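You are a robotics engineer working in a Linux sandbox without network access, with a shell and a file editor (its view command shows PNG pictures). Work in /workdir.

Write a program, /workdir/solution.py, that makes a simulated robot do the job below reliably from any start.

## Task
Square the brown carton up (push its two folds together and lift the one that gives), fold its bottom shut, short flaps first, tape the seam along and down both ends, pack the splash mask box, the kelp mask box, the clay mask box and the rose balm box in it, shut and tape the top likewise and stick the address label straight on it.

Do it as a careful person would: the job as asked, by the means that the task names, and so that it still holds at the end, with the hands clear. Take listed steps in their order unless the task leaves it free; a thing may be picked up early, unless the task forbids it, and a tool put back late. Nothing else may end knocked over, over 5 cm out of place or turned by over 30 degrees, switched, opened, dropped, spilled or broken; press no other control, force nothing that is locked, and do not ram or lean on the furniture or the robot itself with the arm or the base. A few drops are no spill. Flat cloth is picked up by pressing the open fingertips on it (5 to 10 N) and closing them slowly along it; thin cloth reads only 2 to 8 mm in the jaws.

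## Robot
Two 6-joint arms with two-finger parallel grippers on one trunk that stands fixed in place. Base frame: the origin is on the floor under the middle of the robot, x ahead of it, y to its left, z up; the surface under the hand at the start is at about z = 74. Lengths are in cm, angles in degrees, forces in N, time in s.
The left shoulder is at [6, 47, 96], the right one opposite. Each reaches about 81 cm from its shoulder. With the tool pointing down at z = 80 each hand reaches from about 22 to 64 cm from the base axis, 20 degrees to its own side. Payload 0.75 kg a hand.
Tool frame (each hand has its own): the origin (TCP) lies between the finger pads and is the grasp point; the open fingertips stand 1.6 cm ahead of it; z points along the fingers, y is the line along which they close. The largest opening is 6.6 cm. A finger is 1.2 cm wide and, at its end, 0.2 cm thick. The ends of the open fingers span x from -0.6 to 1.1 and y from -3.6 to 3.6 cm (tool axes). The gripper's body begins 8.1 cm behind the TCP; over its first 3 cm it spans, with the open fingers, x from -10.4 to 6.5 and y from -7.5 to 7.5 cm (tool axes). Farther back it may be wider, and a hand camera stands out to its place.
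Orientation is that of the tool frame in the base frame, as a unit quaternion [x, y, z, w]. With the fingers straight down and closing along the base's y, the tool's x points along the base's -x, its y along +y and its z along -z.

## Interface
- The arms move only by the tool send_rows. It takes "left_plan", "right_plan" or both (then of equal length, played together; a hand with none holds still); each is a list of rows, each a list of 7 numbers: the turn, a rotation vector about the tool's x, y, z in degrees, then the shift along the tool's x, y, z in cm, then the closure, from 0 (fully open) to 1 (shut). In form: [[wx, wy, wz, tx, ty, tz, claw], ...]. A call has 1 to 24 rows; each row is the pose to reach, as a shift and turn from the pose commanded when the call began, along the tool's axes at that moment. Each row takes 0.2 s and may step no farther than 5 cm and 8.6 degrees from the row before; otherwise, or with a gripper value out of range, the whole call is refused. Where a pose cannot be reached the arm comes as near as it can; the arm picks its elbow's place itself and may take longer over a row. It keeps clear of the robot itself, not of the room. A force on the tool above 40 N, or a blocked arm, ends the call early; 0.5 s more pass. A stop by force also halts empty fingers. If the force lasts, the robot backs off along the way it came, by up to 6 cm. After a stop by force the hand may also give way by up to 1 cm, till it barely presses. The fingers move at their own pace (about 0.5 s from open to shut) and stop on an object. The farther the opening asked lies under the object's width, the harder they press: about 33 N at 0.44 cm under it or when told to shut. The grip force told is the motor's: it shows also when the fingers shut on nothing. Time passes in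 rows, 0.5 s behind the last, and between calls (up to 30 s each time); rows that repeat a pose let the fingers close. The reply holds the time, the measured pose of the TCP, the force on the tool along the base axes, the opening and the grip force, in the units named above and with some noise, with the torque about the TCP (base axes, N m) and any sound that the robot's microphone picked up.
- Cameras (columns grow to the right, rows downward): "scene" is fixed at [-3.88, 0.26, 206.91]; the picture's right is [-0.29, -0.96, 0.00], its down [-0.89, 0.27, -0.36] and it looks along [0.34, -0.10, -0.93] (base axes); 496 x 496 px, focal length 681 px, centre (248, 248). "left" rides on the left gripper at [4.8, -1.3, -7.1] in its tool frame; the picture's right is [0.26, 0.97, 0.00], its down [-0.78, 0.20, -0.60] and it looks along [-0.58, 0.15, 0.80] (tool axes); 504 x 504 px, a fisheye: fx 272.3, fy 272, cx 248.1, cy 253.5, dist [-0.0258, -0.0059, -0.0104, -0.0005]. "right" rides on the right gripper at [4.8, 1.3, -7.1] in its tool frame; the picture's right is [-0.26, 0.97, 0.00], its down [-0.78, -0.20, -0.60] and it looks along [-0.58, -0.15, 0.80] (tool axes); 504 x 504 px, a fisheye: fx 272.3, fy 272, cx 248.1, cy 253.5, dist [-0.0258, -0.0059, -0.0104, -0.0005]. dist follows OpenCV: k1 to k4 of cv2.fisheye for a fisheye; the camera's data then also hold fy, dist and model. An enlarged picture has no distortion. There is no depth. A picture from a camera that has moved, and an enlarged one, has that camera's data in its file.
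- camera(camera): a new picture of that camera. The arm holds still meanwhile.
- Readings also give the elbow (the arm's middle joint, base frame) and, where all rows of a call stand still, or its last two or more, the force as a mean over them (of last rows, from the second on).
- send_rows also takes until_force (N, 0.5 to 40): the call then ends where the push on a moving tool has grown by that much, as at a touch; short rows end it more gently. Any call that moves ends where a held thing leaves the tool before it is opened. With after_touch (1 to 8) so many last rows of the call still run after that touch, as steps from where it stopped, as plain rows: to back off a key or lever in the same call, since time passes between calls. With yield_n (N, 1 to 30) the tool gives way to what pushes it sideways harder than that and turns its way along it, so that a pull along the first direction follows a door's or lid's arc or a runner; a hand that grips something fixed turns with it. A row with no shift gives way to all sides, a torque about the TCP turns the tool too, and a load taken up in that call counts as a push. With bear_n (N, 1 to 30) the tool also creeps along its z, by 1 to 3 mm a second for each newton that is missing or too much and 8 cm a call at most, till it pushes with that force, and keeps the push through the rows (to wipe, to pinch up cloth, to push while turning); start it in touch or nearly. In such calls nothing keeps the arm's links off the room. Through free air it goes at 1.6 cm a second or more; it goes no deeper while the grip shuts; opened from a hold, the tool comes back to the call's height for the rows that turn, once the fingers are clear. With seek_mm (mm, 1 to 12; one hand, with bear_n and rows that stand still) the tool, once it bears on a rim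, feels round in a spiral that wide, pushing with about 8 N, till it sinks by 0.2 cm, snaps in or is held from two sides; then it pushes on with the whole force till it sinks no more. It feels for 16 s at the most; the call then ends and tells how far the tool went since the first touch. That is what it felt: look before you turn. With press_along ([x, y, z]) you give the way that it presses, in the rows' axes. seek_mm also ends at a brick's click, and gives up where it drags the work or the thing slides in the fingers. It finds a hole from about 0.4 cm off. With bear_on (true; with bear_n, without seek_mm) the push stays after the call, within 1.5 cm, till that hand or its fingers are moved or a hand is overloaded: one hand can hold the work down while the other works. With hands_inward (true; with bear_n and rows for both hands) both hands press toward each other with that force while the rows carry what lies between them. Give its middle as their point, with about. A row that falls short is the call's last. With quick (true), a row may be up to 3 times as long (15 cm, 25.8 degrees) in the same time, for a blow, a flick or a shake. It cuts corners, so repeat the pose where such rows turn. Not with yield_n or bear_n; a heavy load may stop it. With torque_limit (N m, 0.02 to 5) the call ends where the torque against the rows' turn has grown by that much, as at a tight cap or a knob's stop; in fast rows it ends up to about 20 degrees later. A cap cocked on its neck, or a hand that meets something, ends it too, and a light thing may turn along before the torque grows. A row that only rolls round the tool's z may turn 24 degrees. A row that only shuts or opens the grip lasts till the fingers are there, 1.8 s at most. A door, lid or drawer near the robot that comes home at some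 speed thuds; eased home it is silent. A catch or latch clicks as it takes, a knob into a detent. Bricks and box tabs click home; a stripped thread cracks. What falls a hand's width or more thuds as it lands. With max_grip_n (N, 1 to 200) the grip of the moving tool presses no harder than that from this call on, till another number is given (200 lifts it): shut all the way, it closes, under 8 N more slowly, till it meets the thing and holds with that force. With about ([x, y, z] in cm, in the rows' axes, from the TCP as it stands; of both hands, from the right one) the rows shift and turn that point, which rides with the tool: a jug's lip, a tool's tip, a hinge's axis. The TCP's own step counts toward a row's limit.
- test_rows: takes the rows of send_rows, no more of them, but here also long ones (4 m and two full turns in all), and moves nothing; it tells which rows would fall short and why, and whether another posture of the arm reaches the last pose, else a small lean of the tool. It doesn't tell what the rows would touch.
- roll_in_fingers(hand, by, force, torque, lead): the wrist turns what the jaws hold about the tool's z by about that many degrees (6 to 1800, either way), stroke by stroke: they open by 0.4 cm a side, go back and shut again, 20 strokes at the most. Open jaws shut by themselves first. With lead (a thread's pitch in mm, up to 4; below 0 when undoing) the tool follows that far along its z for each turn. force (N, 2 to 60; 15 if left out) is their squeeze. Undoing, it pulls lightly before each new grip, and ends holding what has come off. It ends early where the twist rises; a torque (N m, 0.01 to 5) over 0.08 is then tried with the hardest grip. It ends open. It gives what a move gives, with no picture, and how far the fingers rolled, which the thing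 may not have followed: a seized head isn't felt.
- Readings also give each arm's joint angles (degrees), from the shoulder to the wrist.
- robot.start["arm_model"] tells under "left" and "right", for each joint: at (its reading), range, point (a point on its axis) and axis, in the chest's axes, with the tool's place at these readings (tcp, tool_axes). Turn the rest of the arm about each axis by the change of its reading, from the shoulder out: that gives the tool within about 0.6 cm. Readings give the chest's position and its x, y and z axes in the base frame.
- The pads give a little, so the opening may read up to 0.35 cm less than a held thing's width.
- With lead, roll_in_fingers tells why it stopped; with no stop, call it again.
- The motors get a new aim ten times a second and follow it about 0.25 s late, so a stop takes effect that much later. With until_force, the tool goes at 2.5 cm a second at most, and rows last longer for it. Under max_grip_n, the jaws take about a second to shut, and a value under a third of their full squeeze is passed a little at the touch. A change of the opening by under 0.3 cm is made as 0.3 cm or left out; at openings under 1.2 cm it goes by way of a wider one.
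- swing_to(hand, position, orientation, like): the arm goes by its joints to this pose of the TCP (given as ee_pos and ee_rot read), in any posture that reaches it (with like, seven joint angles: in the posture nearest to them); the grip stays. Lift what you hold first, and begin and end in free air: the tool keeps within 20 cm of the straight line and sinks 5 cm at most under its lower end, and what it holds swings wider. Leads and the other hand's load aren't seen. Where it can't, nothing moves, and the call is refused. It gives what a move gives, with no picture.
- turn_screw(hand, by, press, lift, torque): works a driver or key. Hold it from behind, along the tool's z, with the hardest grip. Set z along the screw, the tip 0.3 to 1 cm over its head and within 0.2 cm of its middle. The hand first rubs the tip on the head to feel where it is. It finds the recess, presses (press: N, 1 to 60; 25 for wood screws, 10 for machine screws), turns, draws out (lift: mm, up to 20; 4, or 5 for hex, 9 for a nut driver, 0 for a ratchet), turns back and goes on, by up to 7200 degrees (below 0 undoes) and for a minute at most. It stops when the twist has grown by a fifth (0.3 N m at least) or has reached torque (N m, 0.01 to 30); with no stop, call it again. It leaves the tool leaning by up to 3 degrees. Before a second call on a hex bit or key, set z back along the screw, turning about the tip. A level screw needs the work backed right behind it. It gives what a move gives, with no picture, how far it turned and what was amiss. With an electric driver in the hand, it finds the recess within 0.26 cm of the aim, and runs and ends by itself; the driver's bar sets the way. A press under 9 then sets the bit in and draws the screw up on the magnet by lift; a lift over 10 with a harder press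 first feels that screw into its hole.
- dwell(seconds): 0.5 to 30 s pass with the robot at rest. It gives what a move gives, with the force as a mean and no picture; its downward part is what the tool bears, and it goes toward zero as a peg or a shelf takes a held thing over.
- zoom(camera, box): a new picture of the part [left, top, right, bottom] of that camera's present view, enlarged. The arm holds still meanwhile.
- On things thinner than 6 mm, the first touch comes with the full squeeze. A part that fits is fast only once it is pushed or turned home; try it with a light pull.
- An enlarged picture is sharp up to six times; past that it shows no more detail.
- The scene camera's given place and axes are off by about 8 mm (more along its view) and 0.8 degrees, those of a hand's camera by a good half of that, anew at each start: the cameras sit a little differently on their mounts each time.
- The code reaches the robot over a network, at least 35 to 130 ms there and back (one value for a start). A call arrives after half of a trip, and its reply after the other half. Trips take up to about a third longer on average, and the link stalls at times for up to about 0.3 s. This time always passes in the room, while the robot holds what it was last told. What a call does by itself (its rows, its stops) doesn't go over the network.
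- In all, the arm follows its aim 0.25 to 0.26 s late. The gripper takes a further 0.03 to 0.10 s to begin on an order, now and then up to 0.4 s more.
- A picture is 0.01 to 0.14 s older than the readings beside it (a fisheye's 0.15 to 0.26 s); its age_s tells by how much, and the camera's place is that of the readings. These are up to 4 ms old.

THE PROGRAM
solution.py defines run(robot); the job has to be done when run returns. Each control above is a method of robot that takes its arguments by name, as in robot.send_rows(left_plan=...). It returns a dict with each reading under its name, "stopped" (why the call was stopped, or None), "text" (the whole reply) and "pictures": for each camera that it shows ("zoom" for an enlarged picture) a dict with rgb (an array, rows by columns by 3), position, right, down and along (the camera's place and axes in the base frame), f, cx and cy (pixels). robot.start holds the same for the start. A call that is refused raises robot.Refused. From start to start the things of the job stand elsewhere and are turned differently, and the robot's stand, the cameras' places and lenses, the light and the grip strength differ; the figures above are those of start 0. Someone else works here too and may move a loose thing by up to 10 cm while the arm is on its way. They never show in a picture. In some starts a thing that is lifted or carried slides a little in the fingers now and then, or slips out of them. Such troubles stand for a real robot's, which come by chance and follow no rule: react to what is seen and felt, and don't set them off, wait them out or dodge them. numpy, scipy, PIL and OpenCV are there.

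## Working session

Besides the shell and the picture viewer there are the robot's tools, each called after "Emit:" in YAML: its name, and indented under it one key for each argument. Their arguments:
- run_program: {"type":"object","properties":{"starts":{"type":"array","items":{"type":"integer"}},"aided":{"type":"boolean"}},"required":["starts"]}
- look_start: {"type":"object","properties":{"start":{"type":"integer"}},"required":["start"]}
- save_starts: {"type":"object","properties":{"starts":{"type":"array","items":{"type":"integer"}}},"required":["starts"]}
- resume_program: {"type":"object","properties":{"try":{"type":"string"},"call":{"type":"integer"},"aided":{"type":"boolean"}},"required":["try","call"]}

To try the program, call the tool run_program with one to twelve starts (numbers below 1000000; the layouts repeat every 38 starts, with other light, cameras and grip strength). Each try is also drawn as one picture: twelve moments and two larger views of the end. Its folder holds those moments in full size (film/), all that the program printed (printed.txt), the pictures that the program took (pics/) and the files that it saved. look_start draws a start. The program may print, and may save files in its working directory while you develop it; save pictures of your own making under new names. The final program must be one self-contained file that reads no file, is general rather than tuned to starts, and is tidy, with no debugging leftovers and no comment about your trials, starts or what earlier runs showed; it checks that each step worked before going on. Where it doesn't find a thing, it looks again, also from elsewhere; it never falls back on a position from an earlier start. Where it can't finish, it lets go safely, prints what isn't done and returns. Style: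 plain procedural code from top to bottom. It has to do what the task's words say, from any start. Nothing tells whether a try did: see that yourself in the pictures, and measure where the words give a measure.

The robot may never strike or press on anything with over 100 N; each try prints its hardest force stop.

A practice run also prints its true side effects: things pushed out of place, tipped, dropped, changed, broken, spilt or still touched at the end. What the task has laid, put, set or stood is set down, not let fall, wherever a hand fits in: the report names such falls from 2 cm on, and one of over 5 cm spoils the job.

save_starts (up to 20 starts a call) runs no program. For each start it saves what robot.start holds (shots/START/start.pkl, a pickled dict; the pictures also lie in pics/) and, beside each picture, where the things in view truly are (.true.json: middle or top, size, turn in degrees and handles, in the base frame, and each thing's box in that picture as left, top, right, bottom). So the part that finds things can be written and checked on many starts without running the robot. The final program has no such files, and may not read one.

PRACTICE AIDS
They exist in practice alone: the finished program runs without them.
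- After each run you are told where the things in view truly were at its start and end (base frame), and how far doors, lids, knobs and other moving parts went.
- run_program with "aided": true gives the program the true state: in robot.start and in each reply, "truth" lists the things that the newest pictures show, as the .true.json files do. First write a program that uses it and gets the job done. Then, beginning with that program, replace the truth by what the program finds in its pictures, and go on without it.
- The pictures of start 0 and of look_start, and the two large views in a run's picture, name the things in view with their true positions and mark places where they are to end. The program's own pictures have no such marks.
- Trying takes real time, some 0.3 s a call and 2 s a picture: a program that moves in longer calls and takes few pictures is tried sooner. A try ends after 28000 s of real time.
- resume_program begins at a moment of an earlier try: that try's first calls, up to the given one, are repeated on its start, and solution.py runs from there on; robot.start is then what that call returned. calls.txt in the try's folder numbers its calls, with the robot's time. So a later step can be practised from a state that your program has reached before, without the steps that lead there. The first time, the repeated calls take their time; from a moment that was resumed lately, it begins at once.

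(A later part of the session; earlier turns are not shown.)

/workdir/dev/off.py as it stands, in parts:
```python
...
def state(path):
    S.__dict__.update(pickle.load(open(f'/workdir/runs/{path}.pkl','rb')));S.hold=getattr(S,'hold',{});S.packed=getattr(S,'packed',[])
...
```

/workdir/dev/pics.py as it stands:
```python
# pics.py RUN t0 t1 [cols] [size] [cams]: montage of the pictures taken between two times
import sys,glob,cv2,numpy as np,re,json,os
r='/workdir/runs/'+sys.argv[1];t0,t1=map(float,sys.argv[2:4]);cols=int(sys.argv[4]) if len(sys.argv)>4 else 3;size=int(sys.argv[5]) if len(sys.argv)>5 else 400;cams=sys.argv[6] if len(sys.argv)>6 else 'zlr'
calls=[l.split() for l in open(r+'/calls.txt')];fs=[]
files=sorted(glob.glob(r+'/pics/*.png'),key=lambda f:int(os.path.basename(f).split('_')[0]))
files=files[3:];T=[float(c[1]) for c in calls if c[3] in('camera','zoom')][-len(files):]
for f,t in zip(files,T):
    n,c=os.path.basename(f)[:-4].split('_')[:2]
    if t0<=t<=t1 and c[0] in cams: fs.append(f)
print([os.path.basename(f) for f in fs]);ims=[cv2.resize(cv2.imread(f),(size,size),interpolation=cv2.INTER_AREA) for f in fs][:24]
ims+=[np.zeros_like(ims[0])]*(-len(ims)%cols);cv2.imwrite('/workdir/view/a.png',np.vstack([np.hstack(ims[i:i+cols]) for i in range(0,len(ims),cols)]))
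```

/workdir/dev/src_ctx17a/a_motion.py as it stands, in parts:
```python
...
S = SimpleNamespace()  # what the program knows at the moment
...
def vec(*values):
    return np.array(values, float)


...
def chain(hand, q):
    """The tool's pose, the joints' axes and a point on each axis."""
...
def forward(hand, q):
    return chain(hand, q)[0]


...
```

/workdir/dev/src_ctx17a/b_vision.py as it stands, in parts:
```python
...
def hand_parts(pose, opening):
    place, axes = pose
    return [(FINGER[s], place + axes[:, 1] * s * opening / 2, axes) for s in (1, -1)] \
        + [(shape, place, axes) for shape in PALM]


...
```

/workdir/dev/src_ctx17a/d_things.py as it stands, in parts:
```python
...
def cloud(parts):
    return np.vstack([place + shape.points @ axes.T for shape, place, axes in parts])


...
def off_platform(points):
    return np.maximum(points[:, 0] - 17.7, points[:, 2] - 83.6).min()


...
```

```bash
cd /workdir; cat src/e_boxes.py src/j_pack.py
```

```text
# ---------------------------------------------------------------- moving the boxes

def workable(hand, pose, around, opening=6.4):
    """Whether the hand can come down to this pose."""
    return slack(hand, pose) > 0.8 and leeway(hand, [shifted(pose, 7 * Z), pose]) > 0.8 \
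        and all(clearance(hand_parts(shifted(pose, up * Z), opening), around) > 0.2 for up in (0, 7, 3.5))


def holds(hand, size):
    return abs(width(hand) - size + 0.15) < 0.6


def box_grips(name, tilts=(0, 15, 30, 42)):
    """Ways to hold a box, each a hand and its pose in the box's frame, the handiest first."""
    length, breadth, height = size_of(name)
    return [(hand, by_tip((height / 2 - dip) * Z, about_z(yaw) @ about_y(tilt) @ tool(-Z, X)))
            for dip in (2.2, 1.5) for tilt in sorted({*tilts, *(-vec(*tilts))}, key=abs)
            for yaw in range(0, 360, 90 if length == breadth else 180) for hand in HANDS]


def picking_pose(name, x, hand, hold, around):
    """The hand's pose on a box that stands at x, rolled if need be: the box then follows the jaws."""
    tip, (_, breadth, height) = hold[0] + hold[1] @ TIP, size_of(name)
    dip, pivot = height / 2 - tip[2], np.cross(Z, hold[1][:, 1])
    for roll in (0, 8, -8, 16, -16, 24, -24):
        if breadth + dip * abs(sin(roll)) < 6.15 and dip - breadth / 2 * abs(sin(roll)) > 0.7:
            own = by_tip(tip - dip * sin(roll) / 2 * hold[1][:, 1], turn(roll * pivot) @ hold[1])
            pose = attach(on_table(name, x), own)
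            if workable(hand, pose, around):
                return pose
    return None


def approach(name, hand, pose):
    """Brings the hand near a pose on a thing and measures the thing from there. Returns the pose,
    corrected, or None if the thing has been moved."""
    seen = on_table(name, S.spot[name])
    travel(hand, shifted(pose, 7 * Z))
    if confirm(name, glance(seen[0], 20, hand)) and norm(S.spot[name][:2] - seen[0][:2]) < 1.5:
        return attach(on_table(name, S.spot[name]), attach(invert(seen), pose))
    return None


def pick(name, hand, hold):
    """Takes a box up. False if it had moved or was missed."""
    park(OTHER[hand])
    grip(hand, 0)
    pose = approach(name, hand, picking_pose(name, S.spot[name], hand, hold, others(name)))
    if not pose:
        return False
    go({hand: shifted(pose, 4 * tool(pose[1][:, 1], Z)[:, 0])})
    if move({hand: pose}, step=1.2) and lag(hand)[2] > -0.9:
        settle(hand)
        grip(hand, 1)
        if holds(hand, size_of(name)[1]):
            S.hold[hand], S.load[hand], S.carrying[hand] = hold, placed(S.shape[name][0], *invert(hold)), name
            del S.parts[name]
            shift(hand, 7 * Z, step=2.5)
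            return True
    status(hand, 'missed') #dev
    grip(hand, 0)
    shift(hand, 7 * Z)
    return False


def let_go(hand, claw=0):
    S.load[hand], S.point[hand] = [], TIP
    S.carrying.pop(hand, None)
    grip(hand, claw)


def set_down(name, hand, x):
    """Stands the held box on the table at x, y and yaw."""
    pose = attach(on_table(name, x), S.hold[hand])
    travel(hand, shifted(pose, 7 * Z))
    go({hand: shifted(pose, 2.5 * Z)})
    move({hand: shifted(pose, -0.2 * Z)}, step=0.8)
    let_go(hand)
    note(name, x)
    shift(hand, 7 * Z)
    confirm(name, glance(pose[0], 18, hand))


def free_spots(name, keep_out):
    """Where a box could stand, the best first: roomy, near a hand and near where it is."""
    grid = np.stack(np.meshgrid(np.arange(S.near - 10, 76, 0.5), np.arange(S.span[0] - 10, S.span[1] + 10, 0.5),
                                S.table + vec(0.5, size_of(name)[2], LABEL_ON_FEEDER[2]), indexing='ij'), -1)
    spots = np.array(list(product(np.arange(S.near + 2, 64, 1.5), np.arange(*S.span, 1.5), range(0, 360, 30))))
    base = np.array(corners(*(np.linspace(-size / 2, size / 2, 2 + int(size / 2)) for size in size_of(name)[:2]), [0]))
    points = np.einsum('nij,pj->npi', turn(spots[:, 2:] * Z), base)[..., :2] + spots[:, None, :2]
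    cell = np.round((points - grid[0, 0, 0, :2]) * 2).astype(int)
    free, roomy = (gaps(grid[:, :, :levels], [part for part in parts if cloud([part])[:, 2].min() < S.table + 8])
                   .min(2)[cell[..., 0], cell[..., 1]].min(1) for parts, levels in ((keep_out, 2), (others(name), 3)))
    far = np.min([np.linalg.norm(spots[:, :2] - shoulder(hand)[:2], axis=1) for hand in HANDS], axis=0)
    cost = np.maximum(far - 52, 0) - 3 * np.minimum(roomy, 4.5) - np.minimum(free, 4) \
        + 0.2 * np.linalg.norm(spots[:, :2] - S.spot[name][:2], axis=1)
    keep = (free > 1.2) & (roomy > 1.2) & (points[..., 0].min(1) > S.near - 0.5) & (points[..., 1].max(1) < S.span[1])
    return spots[keep][np.argsort(cost[keep])]


def grips_at(name, x):
    around = others(name)
    return [way for way in box_grips(name) if picking_pose(name, x, *way, around)]


def shift_box(name, keep_out, suits=None):
    """Tries to move a box to a free spot that suits. False if there is none that it can be taken to."""
    around, ways = others(name), grips_at(name, S.spot[name])
    for x in free_spots(name, keep_out)[:1500] if ways else ():
        way = next((way for way in ways if workable(way[0], attach(on_table(name, x), way[1]), around)), None)
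        if way and (not suits or suits(name, x)):
            log('shift', name, way[0], S.spot[name], x, 'lasting' if suits else '') #dev
            if pick(name, *way):
                set_down(name, way[0], x)
            return True
    return False


def hand_over(name):
    """Tries to move a box that only the left hand reaches to where the right one can take it."""
    return {way[0] for way in grips_at(name, S.spot[name])} == {'left'} \
        and shift_box(name, [], lambda name, x: x[1] < 12 and sum(way[0] == 'right' for way in grips_at(name, x)) > 2)


def dragging_pose(name, hand, x, along, side):
    """The shut fingertips on top of a thing, so far along it, from the shoulder's side; either finger may be uppermost."""
    top = on_table(name, x)[0] + along * heading(x[2]) + (S.shape[name][1] + 0.2) * Z
    return leaning(hand, top, jaws(heading(yaw_of(top - shoulder(hand))) * sin(30) - cos(30) * Z, side * Z), 1.5)


def drag(name, grips, weight=0):
    """Tries to draw a thing that can't be picked up to where there are grips on it. False if there is no way."""
    start, around = S.spot[name], others(name)
    ends = (size_of(name)[0] / 2 - 1.8) * vec(0, 1, -1) if name in BOXES else [0]
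    yaws = sorted(range(40, 321, 20), key=lambda yaw: abs(yaw - 180))
    for touch, distance, yaw, hand in product(product(ends, (1, -1)), (5, 8, 11, 15, 20, 26), yaws, HANDS):
        spots = [np.r_[start[:3] + distance * share * heading(yaw), start[3:]] for share in np.linspace(0, 1, 5)]
        if all(workable(hand, dragging_pose(name, hand, x, *touch), around, 0) for x in spots[::2]) \
                and all(gap_between([part for x in spots[1:] for part in model_of(name)(x)], parts)
                        > min(0.8, gap_between(S.parts[name], parts)) for own, parts in S.parts.items() if own != name) \
                and spots[-1][0] > S.near + 2 and all(grips(x) for x in spots[3:]):
            log('drag', name, hand, start, spots[-1]) #dev
            park(OTHER[hand])
            grip(hand, 0)
            pose = approach(name, hand, dragging_pose(name, hand, start, *touch))
            if pose:
                down = -(3 + 2.5 * weight) * Z
                grip(hand, 1)
                go({hand: shifted(pose, 1.2 * Z)})
                move({hand: pose}, step=0.5, hold=2, pushes={hand: down})
                move({hand: dragging_pose(name, hand, spots[-1], *touch)}, step=1, hold=1,
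                     pushes={hand: down + 1.5 * weight * heading(yaw)})
                status(hand, 'dragged') #dev
                ease(hand)
                shift(hand, 7 * Z)
                note(name, spots[-1])
                grip(hand, 0)
                confirm(name, glance(on_table(name, spots[-1])[0], 18, hand))
            return True
    return False


def drag_box(name):
    return drag(name, lambda x: grips_at(name, x))


# ---------------------------------------------------------------- packing

FLOOR = 2 * CARD
THICK = [block((-size / 2, size / 2), (-5, CARD / 2), heights)
         for size, heights in [(LENGTH, (-5.55, 5.55)), (BREADTH, (-5.2, 5.2))] * 2
         + [(LENGTH, (0, FLAP)), (BREADTH, (0, FLAP))] * 2]  # the walls and upper flaps, thickened outward
# each box's place across the carton, the box under it and its roll on the way in
PLACES = {'splash mask box': (4.7, None, 20), 'kelp mask box': (-3.4, None, -16),
          'clay mask box': (3.95, 'splash mask box', 0), 'rose balm box': (-2.85, 'kelp mask box', 0)}


def slots(name):
    """Places for a box: along and across the carton, the height it stands at, its turn and its roll.
    Two go side by side on the floor, the others across them in the middle, where the short flaps
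    don't sweep."""
    n, under, roll = PLACES[name]
    if under:
        return [(0, S.row * n, FLOOR + size_of(under)[2], 90, 0)]
    return [(u, S.row * n, FLOOR, 0, S.row * roll) for u in (0, 1.5, -1.5)]


def packing_way(frame, name, hand, slot, hold):
    """The hand's poses from over the carton down to the slot; a rolled box lands on its inner edge."""
    u, n, level, yaw, roll = slot
    edge = size_of(name) / 2 * vec(0, np.sign(roll), 1)
    box = vec(u, n, level + 0.1 + abs(roll) / 50 - STANCES['upright'] + edge[2]) - edge + turn(roll * X) @ edge
    last = attach(frame, attach((box, turn(roll * X) @ about_z(yaw)), hold))
    tip = last[0] + last[1] @ TIP + 4.5 * frame[1] @ turn(roll * X) @ Z
    return [leaning(hand, tip + up * Z, last[1], 1) for up in (15.5 - level, 8 - level / 2, 0)] + [last]


def packing_room(carton, name, way, hold):
    """The room that the hand, opened a little, has to the long sides and to the packed boxes, along
    which it may slide, and to the short flaps, on which it would land; and the room of the held box."""
    shell = [(shape, *part[1:]) for shape, part in zip(THICK, carton)]
    boxes = [part for other in S.packed for part in S.parts[other]]
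    hand = [part for pose in way for part in hand_parts(pose, size_of(name)[1] + 0.5)]
    held = [part for pose in way for part in placed(S.shape[name][0], *attach(pose, invert(hold)))]
    return vec(gap_between(hand, shell[::2]) + 0.5, gap_between(hand, boxes) + 0.5, gap_between(hand, shell[1::2]) / 2 - 0.5,
               min(gap_between(held, shell), gap_between(held[:-1], boxes)))


def packings(frame, carton, name, spare):
    """The ways to get a box in, each a hand, its hold and a slot; the best first."""
    results = []
    for hand, hold in box_grips(name, (0, 8, 16, 24)):
        ways = [(slot, packing_way(frame, name, hand, slot, hold)) for slot in slots(name)]
        rooms = [(np.minimum(packing_room(carton, name, way, hold), 0.3), slot) for slot, way in ways
                 if slack(hand, way[-1]) > spare and leeway(hand, way) > 0.5]
        scores = [(room @ vec(1, 0.4, 1, 1) - 0.1 * abs(slot[0]), slot) for room, slot in rooms
                  if room.min() > -0.5 and room[2] > -0.25]
        if scores and (name, hand, *hold[1].flat) not in S.barred:
            results.append((max(scores)[0] - 0.001 * len(results), hand, hold, max(scores)[1]))
    return [result[1:] for result in sorted(results, key=lambda result: -result[0])]


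def packing_choice(name, x, around):
    """The best way to pack a box that stands at x: its spot, turned by half a turn or not, and a packing."""
    return next(((spot, *option) for option in S.packings[name] for spot in (x, x + 180 * Z)
                 if picking_pose(name, spot, *option[:2], around)), None)


def packable(name, x):
    """Whether the box could be packed from x, once the carton stands open and the earlier boxes are in."""
    earlier = list(BOXES)[:list(BOXES).index(name)]
    return bool(packing_choice(name, x, others('carton', name, *earlier) + S.open_carton))


def put_in(name, hand, slot):
    """Sets the held box into its slot."""
    frame = carton_frame()
    way = packing_way(frame, name, hand, slot, S.hold[hand])
    travel(hand, way[0])
    go({hand: way[1:3]}, step=2)
    move({hand: way[3]}, step=0.8, hold=2)
    status(hand, 'in') #dev
    if lag(hand)[2] < -2:
        S.barred.add((name, hand, *S.hold[hand][1].flat))
        move({hand: way[2::-1]}, step=1.5)
        raise Failed(f'the {name} does not go in')
    let_go(hand, 1 - (size_of(name)[1] + 0.55) / 6.6)
    move({hand: way[2::-1]}, step=1.5)
    S.shape[name] = S.shape[name][0], slot[2] + size_of(name)[2] / 2, None
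    note(name, vec(*(frame[0] + frame[1] @ vec(*slot[:2], 0))[:2], S.spot['carton'][2] + slot[3]))
    S.packed.append(name)
    x, support = fit(model_of(name), S.spot[name], (1, 1, 5), see_carton(flaps=(0, 2)), others(name))
    log('packed', name, vec(*slot), 'expected', S.spot[name], 'seen', x, '%.2f' % support, truth().get(name, {}).get('centre')) #dev
    if support > 0.3:
        note(name, x)


def pack(name):
    """Packs a box; one that stands badly for that is first moved to a better spot, or the carton away from it."""
    for _ in range(8):
        if name in S.packed:
            return
        S.open_carton = S.parts['carton']
        S.packings[name] = packings(carton_frame(), S.open_carton, name, 0.6)
        best = packing_choice(name, S.spot[name], others(name))
        log('pack', name, len(S.packings[name]), best and (best[1], vec(*best[3]))) #dev
        if best:
            note(name, best[0])
            if pick(name, *best[1:3]):
                put_in(name, best[1], best[3])
        elif not (shift_box(name, S.open_carton, packable) or hand_over(name) or drag_box(name)):
            away = S.spot['carton'] - S.spot[name][:3]
            if norm(away[:2]) > 27:
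                break
            slide_carton(S.spot['carton'] + 3.5 * heading(yaw_of(away)))
    if name not in S.packed:
        raise Failed(f'the {name} could not be packed')


def pack_boxes():
    """Opens the carton wide where both hands reach into it and packs the boxes."""
    if max(S.upper[0], S.upper[2]) > -15:
        slide_carton(S.packing - SPIN)
    spread_flaps(S.packing)
    for name in BOXES:
        pack(name)
    for name in BOXES:
        S.parts[name] = []
```

```bash
cd /workdir; grep -n "def hand_parts" -B14 -A22 src/*.py | cut -c1-170; grep -h "meet the robot" runs/*/log.txt | wc -l;  grep -l "meet the robot" runs/*/log.txt; cat > /tmp/b.py <<'E'
exec(open('/workdir/dev/off.py').read())
state('123_start117/s5')
S.reply={'left_width':6.6,'right_width':6.6}
print(S.zero,S.table,S.near)
for q in ([14,-5,152,-2,34,-165],[14,-4,151,-1,34,-166]):
    q=vec(*q)
    for z in (0,1):
        p=forward('right',q-z*S.zero['right']);P=cloud(hand_parts(p,6.6))
        print(p[0],p[1][:,2],off_platform(P),P[np.argmin(P[:,0])],P[np.argmin(np.maximum(P[:,0]-17.7,P[:,2]-83.6))], chain('right',q)[2][2:4].tolist())
E
python3 /tmp/b.py; grep -n "1436\|1435" runs/123_start117/calls.txt | cut -c1-300
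```

```text
src/b_vision.py-41-        t = -height / slope
src/b_vision.py-42-        enter, leave = np.where(slope < 0, t, -np.inf).max(1), np.where(slope > 0, t, np.inf).min(1)
src/b_vision.py-43-        hit = np.where((enter < leave) & (enter > 0), np.minimum(hit, enter), hit)
src/b_vision.py-44-    return hit
src/b_vision.py-45-
src/b_vision.py-46-
src/b_vision.py-47-FINGER = {s: solid(corners((-0.8, 1.3), (-0.2 * s, 0.5 * s), (1.8,))
src/b_vision.py-48-                   + corners((-2.9, 2.9), (-0.2 * s, 3.6 * s), (-4,))
src/b_vision.py-49-                   + corners((-3.2, 3.2), (-0.2 * s, 4.4 * s), (-8,))) for s in (1, -1)}
src/b_vision.py-50-PALM = [block((-3.5, 3.5), (-7.5, 7.5), (-11, -7.6)), block((-10.4, -3), (-2.6, 2.6), (-13.5, -8)),
src/b_vision.py-51-        block((-3.5, 3.5), (-3.5, 3.5), (-23, -11)), block((3.5, 6.5), (-3, 3), (-9.5, -7))]
src/b_vision.py-52-LINK = block((-4.5, 4.5), (-4.5, 4.5), (-3, 33))
src/b_vision.py-53-
src/b_vision.py-54-
src/b_vision.py:55:def hand_parts(pose, opening):
src/b_vision.py-56-    place, axes = pose
src/b_vision.py-57-    return [(FINGER[s], place + axes[:, 1] * s * opening / 2, axes) for s in (1, -1)] \
src/b_vision.py-58-        + [(shape, place, axes) for shape in PALM]
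src/b_vision.py-59-
src/b_vision.py-60-
src/b_vision.py-61-def links(hand, q):
src/b_vision.py-62-    _, joint_axes, points = chain(hand, q)
src/b_vision.py-63-    return [(LINK, a, jaws(b - a, joint_axes[1])) for a, b in (points[1:3], points[2:4])]
src/b_vision.py-64-
src/b_vision.py-65-
src/b_vision.py-66-def arm_parts(camera, reply):
src/b_vision.py-67-    """The arms as that camera sees them."""
src/b_vision.py-68-    parts = []
src/b_vision.py-69-    for hand in HANDS:
src/b_vision.py-70-        q = read_joints(hand, reply) + S.zero[hand]
src/b_vision.py-71-        parts += hand_parts(forward(hand, q), reply[hand + '_width'])[:-1 if hand == camera else None]
src/b_vision.py-72-        parts += links(hand, q)
src/b_vision.py-73-    return parts
src/b_vision.py-74-
src/b_vision.py-75-
src/b_vision.py-76-# ---------------------------------------------------------------- cameras
src/b_vision.py-77-
13
runs/102_start13/log.txt
runs/110_start33/log.txt
runs/115_start17/log.txt
runs/123_start117/log.txt
{'left': array([-0.48, -0.42,  0.3 ,  1.31,  1.24,  2.03]), 'right': array([ 0.1 , -0.02, -0.34, -0.31,  2.29,  1.38])} 74.05003582381752 21.692104365283267
[ 24.83 -42.71  81.25] [-0.01 -0.02 -1.  ] 4.130764530895075 [ 14.5  -40.04  89.32] [ 21.83 -35.53  86.12] [[9.214285234424615, -46.198588681932584, 126.40441761210093], [25.068113075569528, -42.245785448880305, 101.24430057373822]]
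[ 25.33 -42.54  81.14] [ 0.02 -0.01 -1.  ] 4.342686539586111 [ 14.59 -40.1   94.41] [ 22.04 -35.47  86.  ] [[9.214285234424615, -46.198588681932584, 126.40441761210093], [25.068113075569528, -42.245785448880305, 101.24430057373822]]
[ 25.29 -42.39  81.19] [-0.01 -0.01 -1.  ] 4.529417155403507 [ 14.97 -39.83  89.3 ] [ 22.16 -34.84  88.13] [[9.728663950569144, -46.07033966393123, 126.34197252657228], [25.58249179171406, -42.11753643087895, 101.18185548820956]]
[ 25.79 -42.23  81.08] [ 0.02 -0.   -1.  ] 4.604937063306153 [ 15.08 -39.94  94.39] [ 22.3  -34.82  88.  ] [[9.728663950569144, -46.07033966393123, 126.34197252657228], [25.58249179171406, -42.11753643087895, 101.18185548820956]]
1033:1033 1435.2 s dwell
1034:1034 1435.2 s zoom
1035:1035 1435.3 s camera
1036:1036 1436.1 s send_rows
1037:1037 1436.9 s send_rows
```

```bash
cd /workdir; grep -A3 "meet the robot" runs/102_start13/log.txt runs/110_start33/log.txt runs/115_start17/log.txt | cut -c1-230 | head -30; ls runs/123_start117 runs/123_start117/film | head -40
```

```text
runs/102_start13/log.txt:  ! 472.8 {'left hand out of reach, approached as far as the arm can': "row 2 (row 2: the arm would meet the robot's body; short by 2.2 cm and 0.0 degrees)"}
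runs/102_start13/log.txt-TROUBLE a hand met something on its way 472.8
runs/102_start13/log.txt-see 495.7 [ 46.67   2.48 -80.99] corner 1.3 [0. 0. 0. 0.] 0.54
runs/102_start13/log.txt-   true 495.7 C[46.4, 2.5, 74.2]y-81t0 kw=178 lw=2
--
runs/102_start13/log.txt:  ! 601.0 {'left hand out of reach, approached as far as the arm can': "row 2 (row 2: the arm would meet the robot's body; short by 2.6 cm and 0.0 degrees)"}
runs/102_start13/log.txt-TROUBLE a hand met something on its way 601.0
runs/102_start13/log.txt-see 624.7 [ 45.44   5.44 -80.77] corner 1.3 [0. 0. 0. 0.] 0.55
runs/102_start13/log.txt-   true 624.7 C[45.2, 5.5, 74.2]y-80t0 kw=178 lw=2
--
runs/102_start13/log.txt:  ! 641.3 {'left hand out of reach, approached as far as the arm can': "row 1 (row 1: the arm would meet the robot's body; short by 1.1 cm and 0.0 degrees)"}
runs/102_start13/log.txt-TROUBLE a hand met something on its way 641.3
--
runs/110_start33/log.txt:  ! 1366.4 {'left hand out of reach, approached as far as the arm can': "row 8 (row 8: the arm would meet the robot's body; short by 0.7 cm and 1.0 degrees)"}
runs/110_start33/log.txt-TROUBLE a hand met something on its way 1366.4
runs/110_start33/log.txt- t1366.4 l tip[ 10.07  51.02 100.75] lag[0. 0. 0.] r[0. 0. 0.] push[0. 0. 0.] F[ 0.4 -0.5  0.8] w1.59 q[ -99.  -72.  141.   13.  105. -126.] 
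runs/110_start33/log.txt- t1366.4 r tip[ 32.94 -56.93 106.63] lag[0. 0. 0.] r[0. 0. 0.] push[0. 0. 0.] F[ 1.9 -0.5  0.3] w1.59 q[-22. -20. 106.   2.  84.  -2.] 
--
runs/115_start17/log.txt:  ! 526.8 {'left hand out of reach, approached as far as the arm can': "row 2 (row 2: the arm would meet the robot's body; short by 1.0 cm and 2.0 degrees)"}
runs/115_start17/log.txt-TROUBLE a hand met something on its way 526.8
runs/115_start17/log.txt- t526.8 l tip[27.43 -5.06 89.31] lag[0. 0. 0.] r[0. 0. 0.] push[0. 0. 0.] F[-1.1  4.   4.6] w4.59 q[  82.   35.  112. -130.   59.   65.] 
runs/115_start17/log.txt- t526.8 r tip[ 32.62 -57.62 106.99] lag[0. 0. 0.] r[0. 0. 0.] push[0. 0. 0.] F[-1.6  1.4 -1.3] w6.59 q[-23. -20. 106.   1.  85.  -2.] 
runs/123_start117:
calls.txt
film
film.png
log.txt
pics
printed.txt
s0.pkl
s1.pkl
s2.pkl
s3.pkl
s4.pkl
s5.pkl
solution.py

runs/123_start117/film:
00_0s.png
01_284s.png
02_514s.png
03_787s.png
04_833s.png
05_861s.png
06_1008s.png
07_1088s.png
08_1242s.png
09_1315s.png
10_1426s.png
11_1572s.png
```

View /workdir/runs/123_start117/film/11_1572s.png

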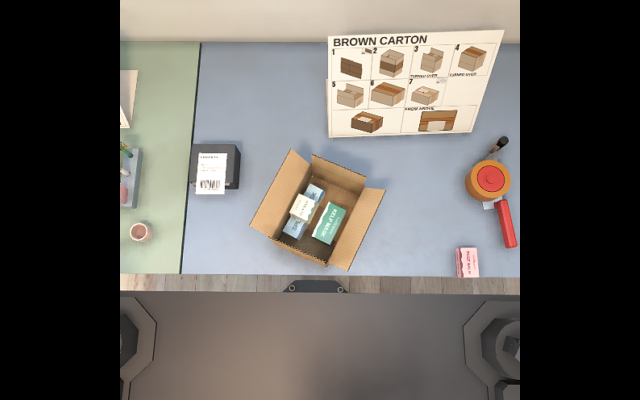

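```bash
cd /workdir; cat >> /tmp/b.py <<'E'
        print(np.hypot(P[:,0]-6,np.abs(P[:,1])-47).min())
E
python3 /tmp/b.py | grep -v "^\["; dev/g.sh 123_start132 "== 7" 60 200; cat src/g_flaps.py src/h_over.py
```

```text
{'left': array([-0.48, -0.42,  0.3 ,  1.31,  1.24,  2.03]), 'right': array([ 0.1 , -0.02, -0.34, -0.31,  2.29,  1.38])} 74.05003582381752 21.692104365283267
8.735784515698573
8.908652276595566
9.260409646342268
9.436585642211174
== 7 fold the top shut 1245.5 cpu 99
crease short_way ['7.0', '2.6']
bent t1273.6 l tip[30.5 1.38 81.57] lag[-0.85 0.08 -0.43] r[-0.7 -0.6 0.8] push[-5.6 4.4 -3.1] F[10. -5.5 8.8] w0.0 q[65. 35. 84. -9. 53. -134.] 
 t1273.6 r tip[43.79 -4.46 81.64] lag[0.31 -0.62 -0.51] r[0.5 -0.3 0.9] push[1.1 -4.2 -3.6] F[-8.1 0.7 7.5] w0.0 q[45. 56. 44. 10. 82. 66.] 
 1273.6 C[33.0, -9.1, 79.7]y155t90 fbf=90 kbf=90 ktf=-43 kw=90 lbf=90 ltf=135 lw=90 rbf=90 rtf=135 rw=90
see 1350.0 [36.87 -1.84 -24.29] corner 90.2 [-41. 82. -43. 81.] 0.63
 true 1350.0 C[33.0, -9.1, 79.7]y155t90 fbf=90 ftf=-41 kbf=90 ktf=-43 kw=90 ltf=82 rbf=90 rtf=82 rw=90
crease long_way ['0.6', '6.0']
 ! 1372.3 {'stopped': 'stopped in row 1 (right hand): the force on the tool passed its limit at 40 N (the readings are from after the stop); the commanded pose is now the measured 
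bent t1372.3 l tip[40.44 3.8 90.05] lag[0. 0. 0.] r[0. 0. 0.] push[0. 0. 0.] F[-1.4 1.6 3.3] w0.0 q[55. 21. 98. -24. 26. 55.] stopped in row 1 (right hand):
 t1372.3 r tip[35.49 -6.11 90.44] lag[0. 0. 0.] r[0. 0. 0.] push[0. 0. 0.] F[-1.3 -3.1 3.7] w0.0 q[44. 20. 96. 32. 49. 47.] stopped in row 1 (right hand):
 1372.3 C[34.2, -8.6, 79.7]y157t90 fbf=90 ftf=27 kbf=90 ktf=26 kw=90 ltf=84 lw=90 rbf=90 rtf=84 rw=90
TROUBLE the carton does not look as it should 1400.3
 t1400.3 l tip[24.27 18.11 98.98] lag[0.12 0. -0.54] r[-0.7 -0.8 -0.8] push[0. 0. 0.] F[0.3 -0.1 -1.5] w6.6 q[58. -11. 113. -0. 64. -15.] 
 t1400.3 r tip[23.58 -21.42 98.89] lag[0.1 0.09 -0.46] r[0.6 -0.9 0.3] push[0. 0. 0.] F[0.1 -0.8 -0.2] w6.6 q[56. -17. 119. -0. 64. -14.] 
TROUBLE the carton does not look as it should 1453.6
 t1453.6 l tip[24.2 17.9 97.99] lag[0.2 0.21 0.44] r[0.4 0.6 -0.6] push[0. 0. 0.] F[0.4 -0.1 0.5] w6.6 q[58. -9. 113. 0. 64. -15.] 
 t1453.6 r tip[23.63 -21.47 97.76] lag[0.06 0.13 0.67] r[-1.2 0.9 0.1] push[0. 0. 0.] F[0.3 0.1 0.] w6.6 q[55. -15. 119. 0. 65. -15.] 
TROUBLE the carton does not look as it should 1505.7
 t1505.7 l tip[24.39 17.97 97.92] lag[0. 0.14 0.51] r[0.3 0.4 -0.3] push[0. 0. 0.] F[0.2 1.4 1.2] w6.6 q[58. -9. 113. 0. 64. -15.] 
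 t1505.7 r tip[23.78 -21.3 98.03] lag[-0.09 -0.04 0.4] r[-0.5 0.3 -0.2] push[0. 0. 0.] F[-0.9 0. 0.3] w6.6 q[55. -15. 119. -0. 64. -14.] 
TROUBLE the carton does not look as it should 1557.5
 t1557.5 l tip[24.17 18.11 98.09] lag[0.23 -0. 0.34] r[0.4 0.4 0.1] push[0. 0. 0.] F[-1. -0.1 0.3] w6.6 q[58. -9. 114. 0. 64. -14.] 
 t1557.5 r tip[23.36 -21.26 97.87] lag[0.32 -0.07 0.56] r[-0.4 0.6 0.2] push[0. 0. 0.] F[0.4 -0.7 1.1] w6.6 q[56. -15. 120. 0. 64. -14.] 


# ---------------------------------------------------------------- folding flaps

SPIN = vec(0, 0, -9)  # how spreading its long flaps turns the carton
SPREAD = {'on its flaps': (-40, 3), 'upright': (-72, 30)}  # how far and for how many seconds


def flap_pose(frame, hand, k, angle, radius, off, tilt, flare=0, back=0):
    """The fingertips `off` outside flap k, which stands at that angle, and `back` toward the hand's
    end of the carton; the hand leans by `tilt` toward that end and by `flare` toward its side."""
    s, inward = SIDE[hand], heading(90 + 90 * k)
    crease = HINGE[k % 2] * Z - inward * ((BREADTH, LENGTH)[k % 2] + CARD) / 2
    tip = crease + radius * (cos(angle) * Z + sin(angle) * inward) + off * (sin(angle) * Z - cos(angle) * inward)
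    axes = turn(-s * flare * X) @ tool(s * sin(tilt) * X - cos(tilt) * Z, X if k == 3 else -X)
    return leaning(hand, frame[0] + frame[1] @ (tip - s * back * X), frame[1] @ axes)


def spreading_way(frame, hand):
    last = SPREAD[S.stance][0]
    arc = [(a, 6, -0.55 - max(0, 0.7 + a / 35)) for a in np.linspace(0, last, 2 - int(last / 6))]
    return [flap_pose(frame, hand, 1 + SIDE[hand], a, radius, off, 33, max(0, -a - 40) / 2, max(-0.3 + a / 12, -1.8))
            for a, radius, off in [(0, 11, -2.4), (0, 6, -2.4)] + arc]


def short_way(frame, hand):
    arc = [(a, np.interp(a, (40, 110), (5.7, 4.7)), 0.9) for a in np.linspace(0, 148, 17)]
    return [flap_pose(frame, hand, 2 + SIDE[hand], *spot, 10) for spot in [(0, 11, 3), (0, 5.7, 2.5)] + arc]


def long_way(frame, hand):
    first, lean = min(S.upper[1 + SIDE[hand]], 30), (36, 14) if hand == 'left' else (15, 27)
    arc = [(a, np.interp(a, (50, 90), (5.7, 5)), 0.45) for a in np.linspace(first, 98, 17)]
    return [flap_pose(frame, hand, 1 + SIDE[hand], *spot, *lean) for spot in [(first, 11, 3), (first, 5.7, 2)] + arc]


def aside(hand, pose):
    return shifted(pose, 7 * unit((shoulder(hand) - pose[0]) * vec(1, 1, 0)) + Z)


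def bend(ways, most, seconds):
    """Bends two opposite flaps at once, holds them so that the creases set, and lets them go."""
    for hand in HANDS:
        grip(hand, 1)
        travel(hand, aside(hand, ways[hand][0]))
    go({hand: way[:2] for hand, way in ways.items()}, step=2.5)
    done = work({hand: way[2:] + way[-1:] for hand, way in ways.items()}, most)
    status('left', 'bent'); status('right'); tell() #dev
    for left in range(seconds * done, 0, -30):
        dwell(min(left, 30))
    ease(*HANDS)
    move({hand: (way[-3:1:-2] if done else []) + [way[0], aside(hand, way[0])] for hand, way in ways.items()}, step=2.5)


def crease(flaps, way, spot, most, seconds, rest, enough):
    """Bends a pair of flaps till they rest at about that angle, `enough` at the least. Where the
    arms don't reach them, the carton is first slid to the spot."""
    for tries in range(4):
        if all((S.upper[k] - enough) * rest > 0 for k in flaps):
            return
        if tries < 3:
            log('crease', way.__name__, ['%.1f' % leeway(hand, way(carton_frame(), hand)) for hand in HANDS]) #dev
            if min(leeway(hand, way(carton_frame(), hand)) for hand in HANDS) < 0.3:
                slide_carton(spot)
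            bend({hand: way(carton_frame(), hand) for hand in HANDS}, most, seconds)
            note_carton(S.spot['carton'], S.stance, S.corner, [rest if k in flaps else S.upper[k] for k in range(4)])
            see_carton(flaps=range(4))
    raise Failed('the flaps do not stay bent')


def spread_flaps(spot):
    """Bends the long flaps outward, so that a hand fits between them."""
    last, seconds = SPREAD[S.stance]
    crease((0, 2), spreading_way, spot - SPIN, 14, seconds, 0.55 * last, 0.6 * last + 13)


def fold_flaps(spot):
    """Folds the short flaps in, then the long ones over them."""
    if min(S.upper[1], S.upper[3]) < 76 and not S.packed:
        spread_flaps(spot)
    crease((1, 3), short_way, spot, 12, 60 if S.packed else 30, 88, 76)
    crease((0, 2), long_way, spot, 14, 30, 53, 40)


# ---------------------------------------------------------------- the carton between both hands

SIDE_WALL, END, TOP = BREADTH / 2 + CARD, LENGTH / 2 + CARD, HINGE[0] + CARD / 2  # from its middle


def across(poses):
    """From the right hand's fingertips to the left one's."""
    left, right = (poses[hand][0] + poses[hand][1] @ TIP for hand in HANDS)
    return left - right


def apart(poses, by, up=0):
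    return {hand: shifted(poses[hand], SIDE[hand] * by * unit(across(poses)) + up * Z) for hand in HANDS}


def hug(steps, claw, force):
    """Takes the carton between the fingertips through these pairs of poses, or till it slips.
    Returns the share of the way that it went."""
    for hand in HANDS:
        grip(hand, claw)
        travel(hand, apart(steps[0], 3, 6)[hand])
    go(apart(steps[0], 2.5))
    go(apart(steps[0], 0.8), step=1)
    move(apart(steps[0], -0.4), step=0.3, hold=1)
    for k, poses in enumerate(steps):
        held = move(apart(poses, -0.4), 1.5, 6, hold=3 * (k in (0, len(steps) - 1)),
                    pushes={hand: -SIDE[hand] * force * unit(across(poses)) for hand in HANDS}) \
            and norm(tip_of('left') - tip_of('right')) > norm(across(poses)) - 2
        if k % 9 == 0 or not held or k == len(steps) - 1: log(k, 'span %.1f' % (norm(tip_of('left') - tip_of('right')) - norm(across(poses))), lag('left'), lag('right')); tell() #dev
        if not held:
            break
    move(apart(S.aim, 0.4), hold=2, pushes={hand: 0 * Z for hand in HANDS})
    move({hand: [apart(S.aim, 2.5, up)[hand] for up in (0, 8)] for hand in HANDS}, step=2)
    return k / (len(steps) - 1)


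def on_the_way(start, end):
    """Spots some 4 cm or 20 degrees apart."""
    return np.linspace(start, end, 2 + int(norm((end - start) * vec(1, 1, 0.2)) / 4))


def sliding_way(start, end):
    """Pairs of poses with the shut fingertips on two opposite walls, and the arms' room on them."""
    frames = [on_table('carton', x) for x in on_the_way(start, end)]
    around, flaps, results = others('carton', *S.packed), model_of('carton')(start)[4:8], []
    for wall in (SIDE_WALL * Y, -END * X):
        best = {}
        for hand, s in SIDE.items():
            inward = -s * unit(wall)
            ways = [[attach(frame, by_tip(s * wall + 2.5 * Z - 0.15 * inward,
                                          jaws(turn(spin * inward) @ (inward - slope * Z), side * inward)))
                     for frame in frames] for slope, spin, side in product((0.85, 1.2), (0, 12, -12, 25, -25, 50, -50), (1, -1))]
            rooms = [min(3, leeway(hand, [shifted(way[0], 8 * Z), *way, shifted(way[-1], 8 * Z)]) - 0.5,
                         *(clearance(hand_parts(shifted(pose, -2 * frames[0][1] @ inward), 0), around) for pose in way),
                         gap_between(hand_parts(way[0], 0), flaps) + 1) for way in ways]
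            best[hand] = max(zip(rooms, ways), key=lambda pair: pair[0])
        results.append(([dict(zip(HANDS, pair)) for pair in zip(*(best[hand][1] for hand in HANDS))],
                        min(best[hand][0] for hand in HANDS)))
    return max(results, key=lambda result: result[1])


def slide_carton(x):
    """Slides the standing carton to x, y and yaw, unless it is there."""
    for tries in range(4):
        start = S.spot['carton']
        if norm((x - start) * vec(1, 1, 0.4)) < 1.5 + 0.5 * tries:
            return
        steps, room = sliding_way(start, x)
        log('slide', x, 'room %.1f' % room, across(steps[0])) #dev
        if room < -0.4 or tries == 3:
            raise Failed('the carton can not be slid to where the arms reach it')
        note('carton', start + (x - start) * hug(steps, 1, 8))
        see_carton()


def side_poses(x, height, roll):
    """The open fingertips on the long walls, with the carton rolled over its end."""
    level, lean = about_z(x[2]), 7 * cos(roll)
    return {hand: by_tip(vec(*x[:2], S.table + height) + s * SIDE_WALL * level[:, 1],
                         level @ about_y(-roll) @ tool(vec(0, -s * cos(lean), -sin(lean)), Z))
            for hand, s in SIDE.items()}


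def overturning_way(x):
    low, last = STANCES['on its flaps'] - 1.8, STANCES['upright'] + 1.8
    return [side_poses(x, height, 0) for height in (low, low + 2, low + 7)] \
        + [side_poses(x, 24, roll) for roll in range(0, 181, 15)] \
        + [side_poses(x, height, 180) for height in (18, 12, last + 2, last + 0.7, last - 0.3)]


def turn_over():
    """Lifts the carton off its flaps, rolls it over and stands it on its bottom."""
    for _ in range(3):
        if S.stance == 'upright':
            return
        slide_carton(S.turning)
        if hug(overturning_way(S.spot['carton']), 0, 10) > 0.45:
            note_carton(S.spot['carton'], 'upright', 180 - S.corner, OPEN)
        see_carton(flaps=range(4) if S.stance == 'upright' else ())
    raise Failed('the carton slips from between the hands')
```

```bash
cd /workdir; ls runs/123_start132/film; awk '$2>1360 && $2<1402' runs/123_start132/calls.txt | awk '{printf "%s:%s:%s ", $1,$2,$4}'; echo; python3 dev/pics.py 123_start132 1345 1402 3 400; cat runs/123_start132/printed.txt | tail -12
```

```text
00_0s.png
01_162s.png
02_453s.png
03_679s.png
04_779s.png
05_868s.png
06_939s.png
07_1066s.png
08_1202s.png
09_1274s.png
10_1372s.png
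11_1585s.png
900:1360.9:send_rows 901:1361.7:send_rows 902:1362.5:send_rows 903:1363.2:send_rows 904:1364.4:send_rows 905:1365.1:send_rows 906:1365.9:send_rows 907:1366.7:send_rows 908:1367.4:send_rows 909:1368.2:send_rows 910:1368.9:send_rows 911:1369.7:send_rows 912:1370.5:send_rows 913:1371.2:send_rows 914:1372.3:send_rows 915:1372.3:camera 916:1373.3:send_rows 917:1375.7:send_rows 918:1377.8:send_rows 919:1379.0:send_rows 920:1382.5:send_rows 921:1383.6:send_rows 922:1384.7:dwell 923:1384.7:zoom 924:1384.8:camera 925:1384.9:camera 926:1397.0:send_rows 927:1397.7:send_rows 928:1398.5:send_rows 929:1399.3:send_rows 930:1400.3:dwell 931:1400.4:zoom 932:1400.5:camera 933:1400.5:camera 
['935_zoom.png', '936_left.png', '937_right.png', '966_zoom.png', '967_left.png', '968_right.png', '974_zoom.png', '975_left.png', '976_right.png']
SAVED s0 193.0
SAVED s1 200.0
SAVED s2 454.3
SAVED s3 679.6
SAVED s4 849.8
SAVED s5 958.3
SAVED s6 1245.5
Trouble: the carton does not look as it should.
Trouble: the carton does not look as it should.
Trouble: the carton does not look as it should.
Trouble: the carton does not look as it should.
Not done: fold the top shut, tape the top, stick the label on.
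```

View /workdir/view/a.png

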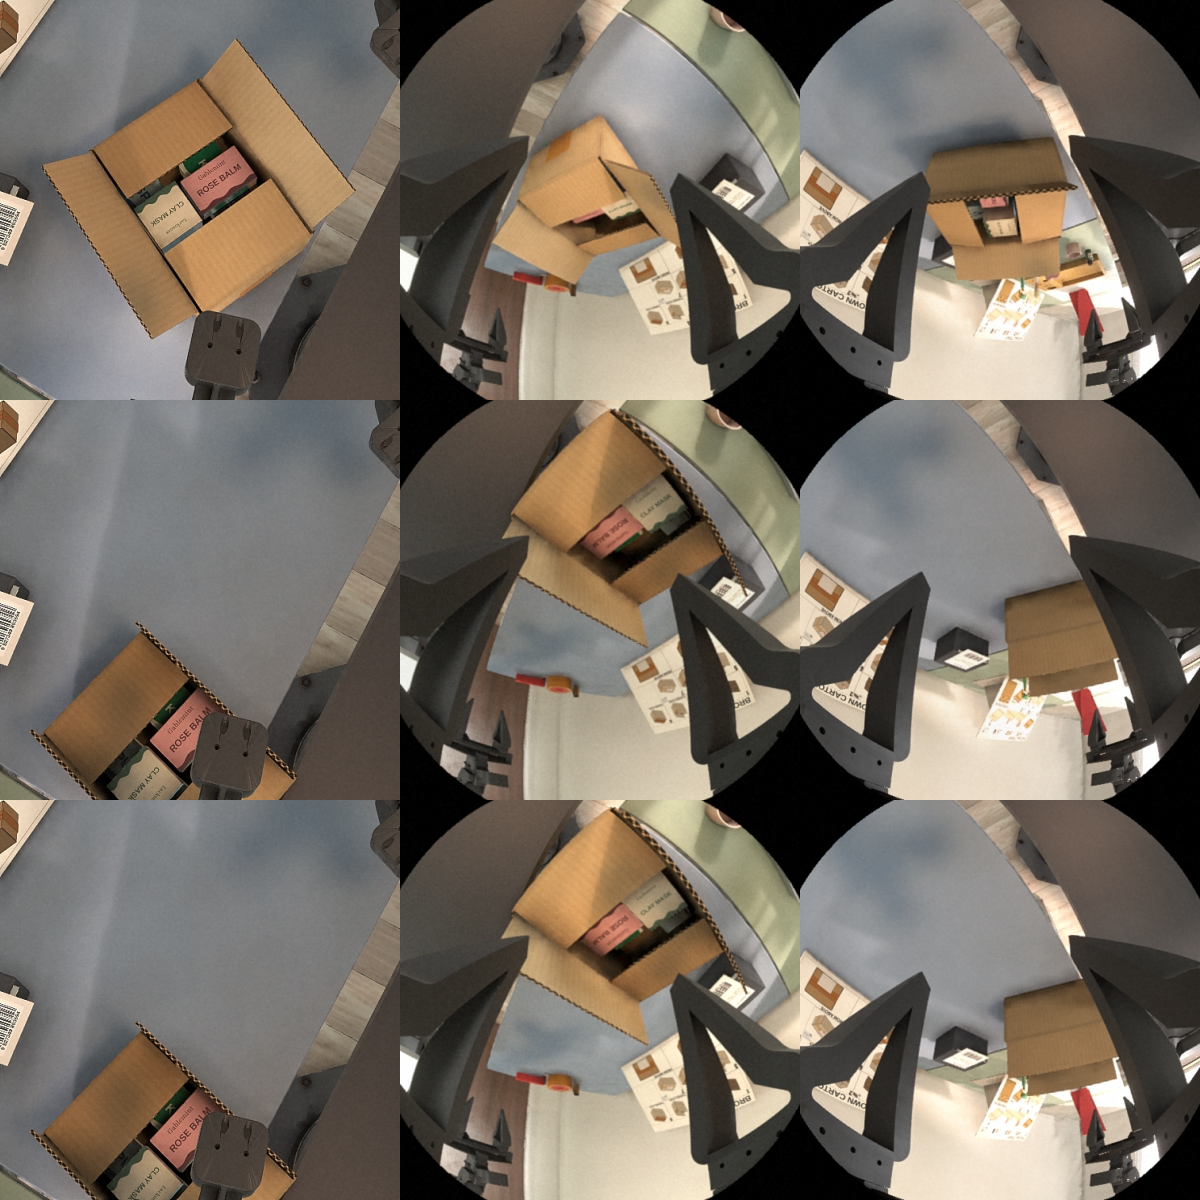

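```bash
cd /workdir; ls runs/123_start132/pics | awk -F_ '$1>935 && $1<968'; python3 - <<'E'
import cv2,glob,numpy as np
a=cv2.imread('/workdir/runs/123_start132/film/10_1372s.png');print(a.shape)
fs=sorted(glob.glob('/workdir/runs/123_start132/pics/9[4-6]*scene.png'));print(fs)
b=cv2.imread(fs[-1])
a=cv2.resize(a[100:380,170:450],None,fx=2.5,fy=2.5,interpolation=cv2.INTER_CUBIC);b=cv2.resize(b[130:410,100:380],None,fx=2.5,fy=2.5,interpolation=cv2.INTER_CUBIC)
cv2.imwrite('/workdir/view/a.png',np.hstack([a,b]))
E
```

```text
936_left.json
936_left.png
937_right.json
937_right.png
938_scene.json
938_scene.png
958_scene.json
958_scene.png
966_zoom.json
966_zoom.png
967_left.json
967_left.png
(400, 640, 3)
['/workdir/runs/123_start132/pics/958_scene.png']
```

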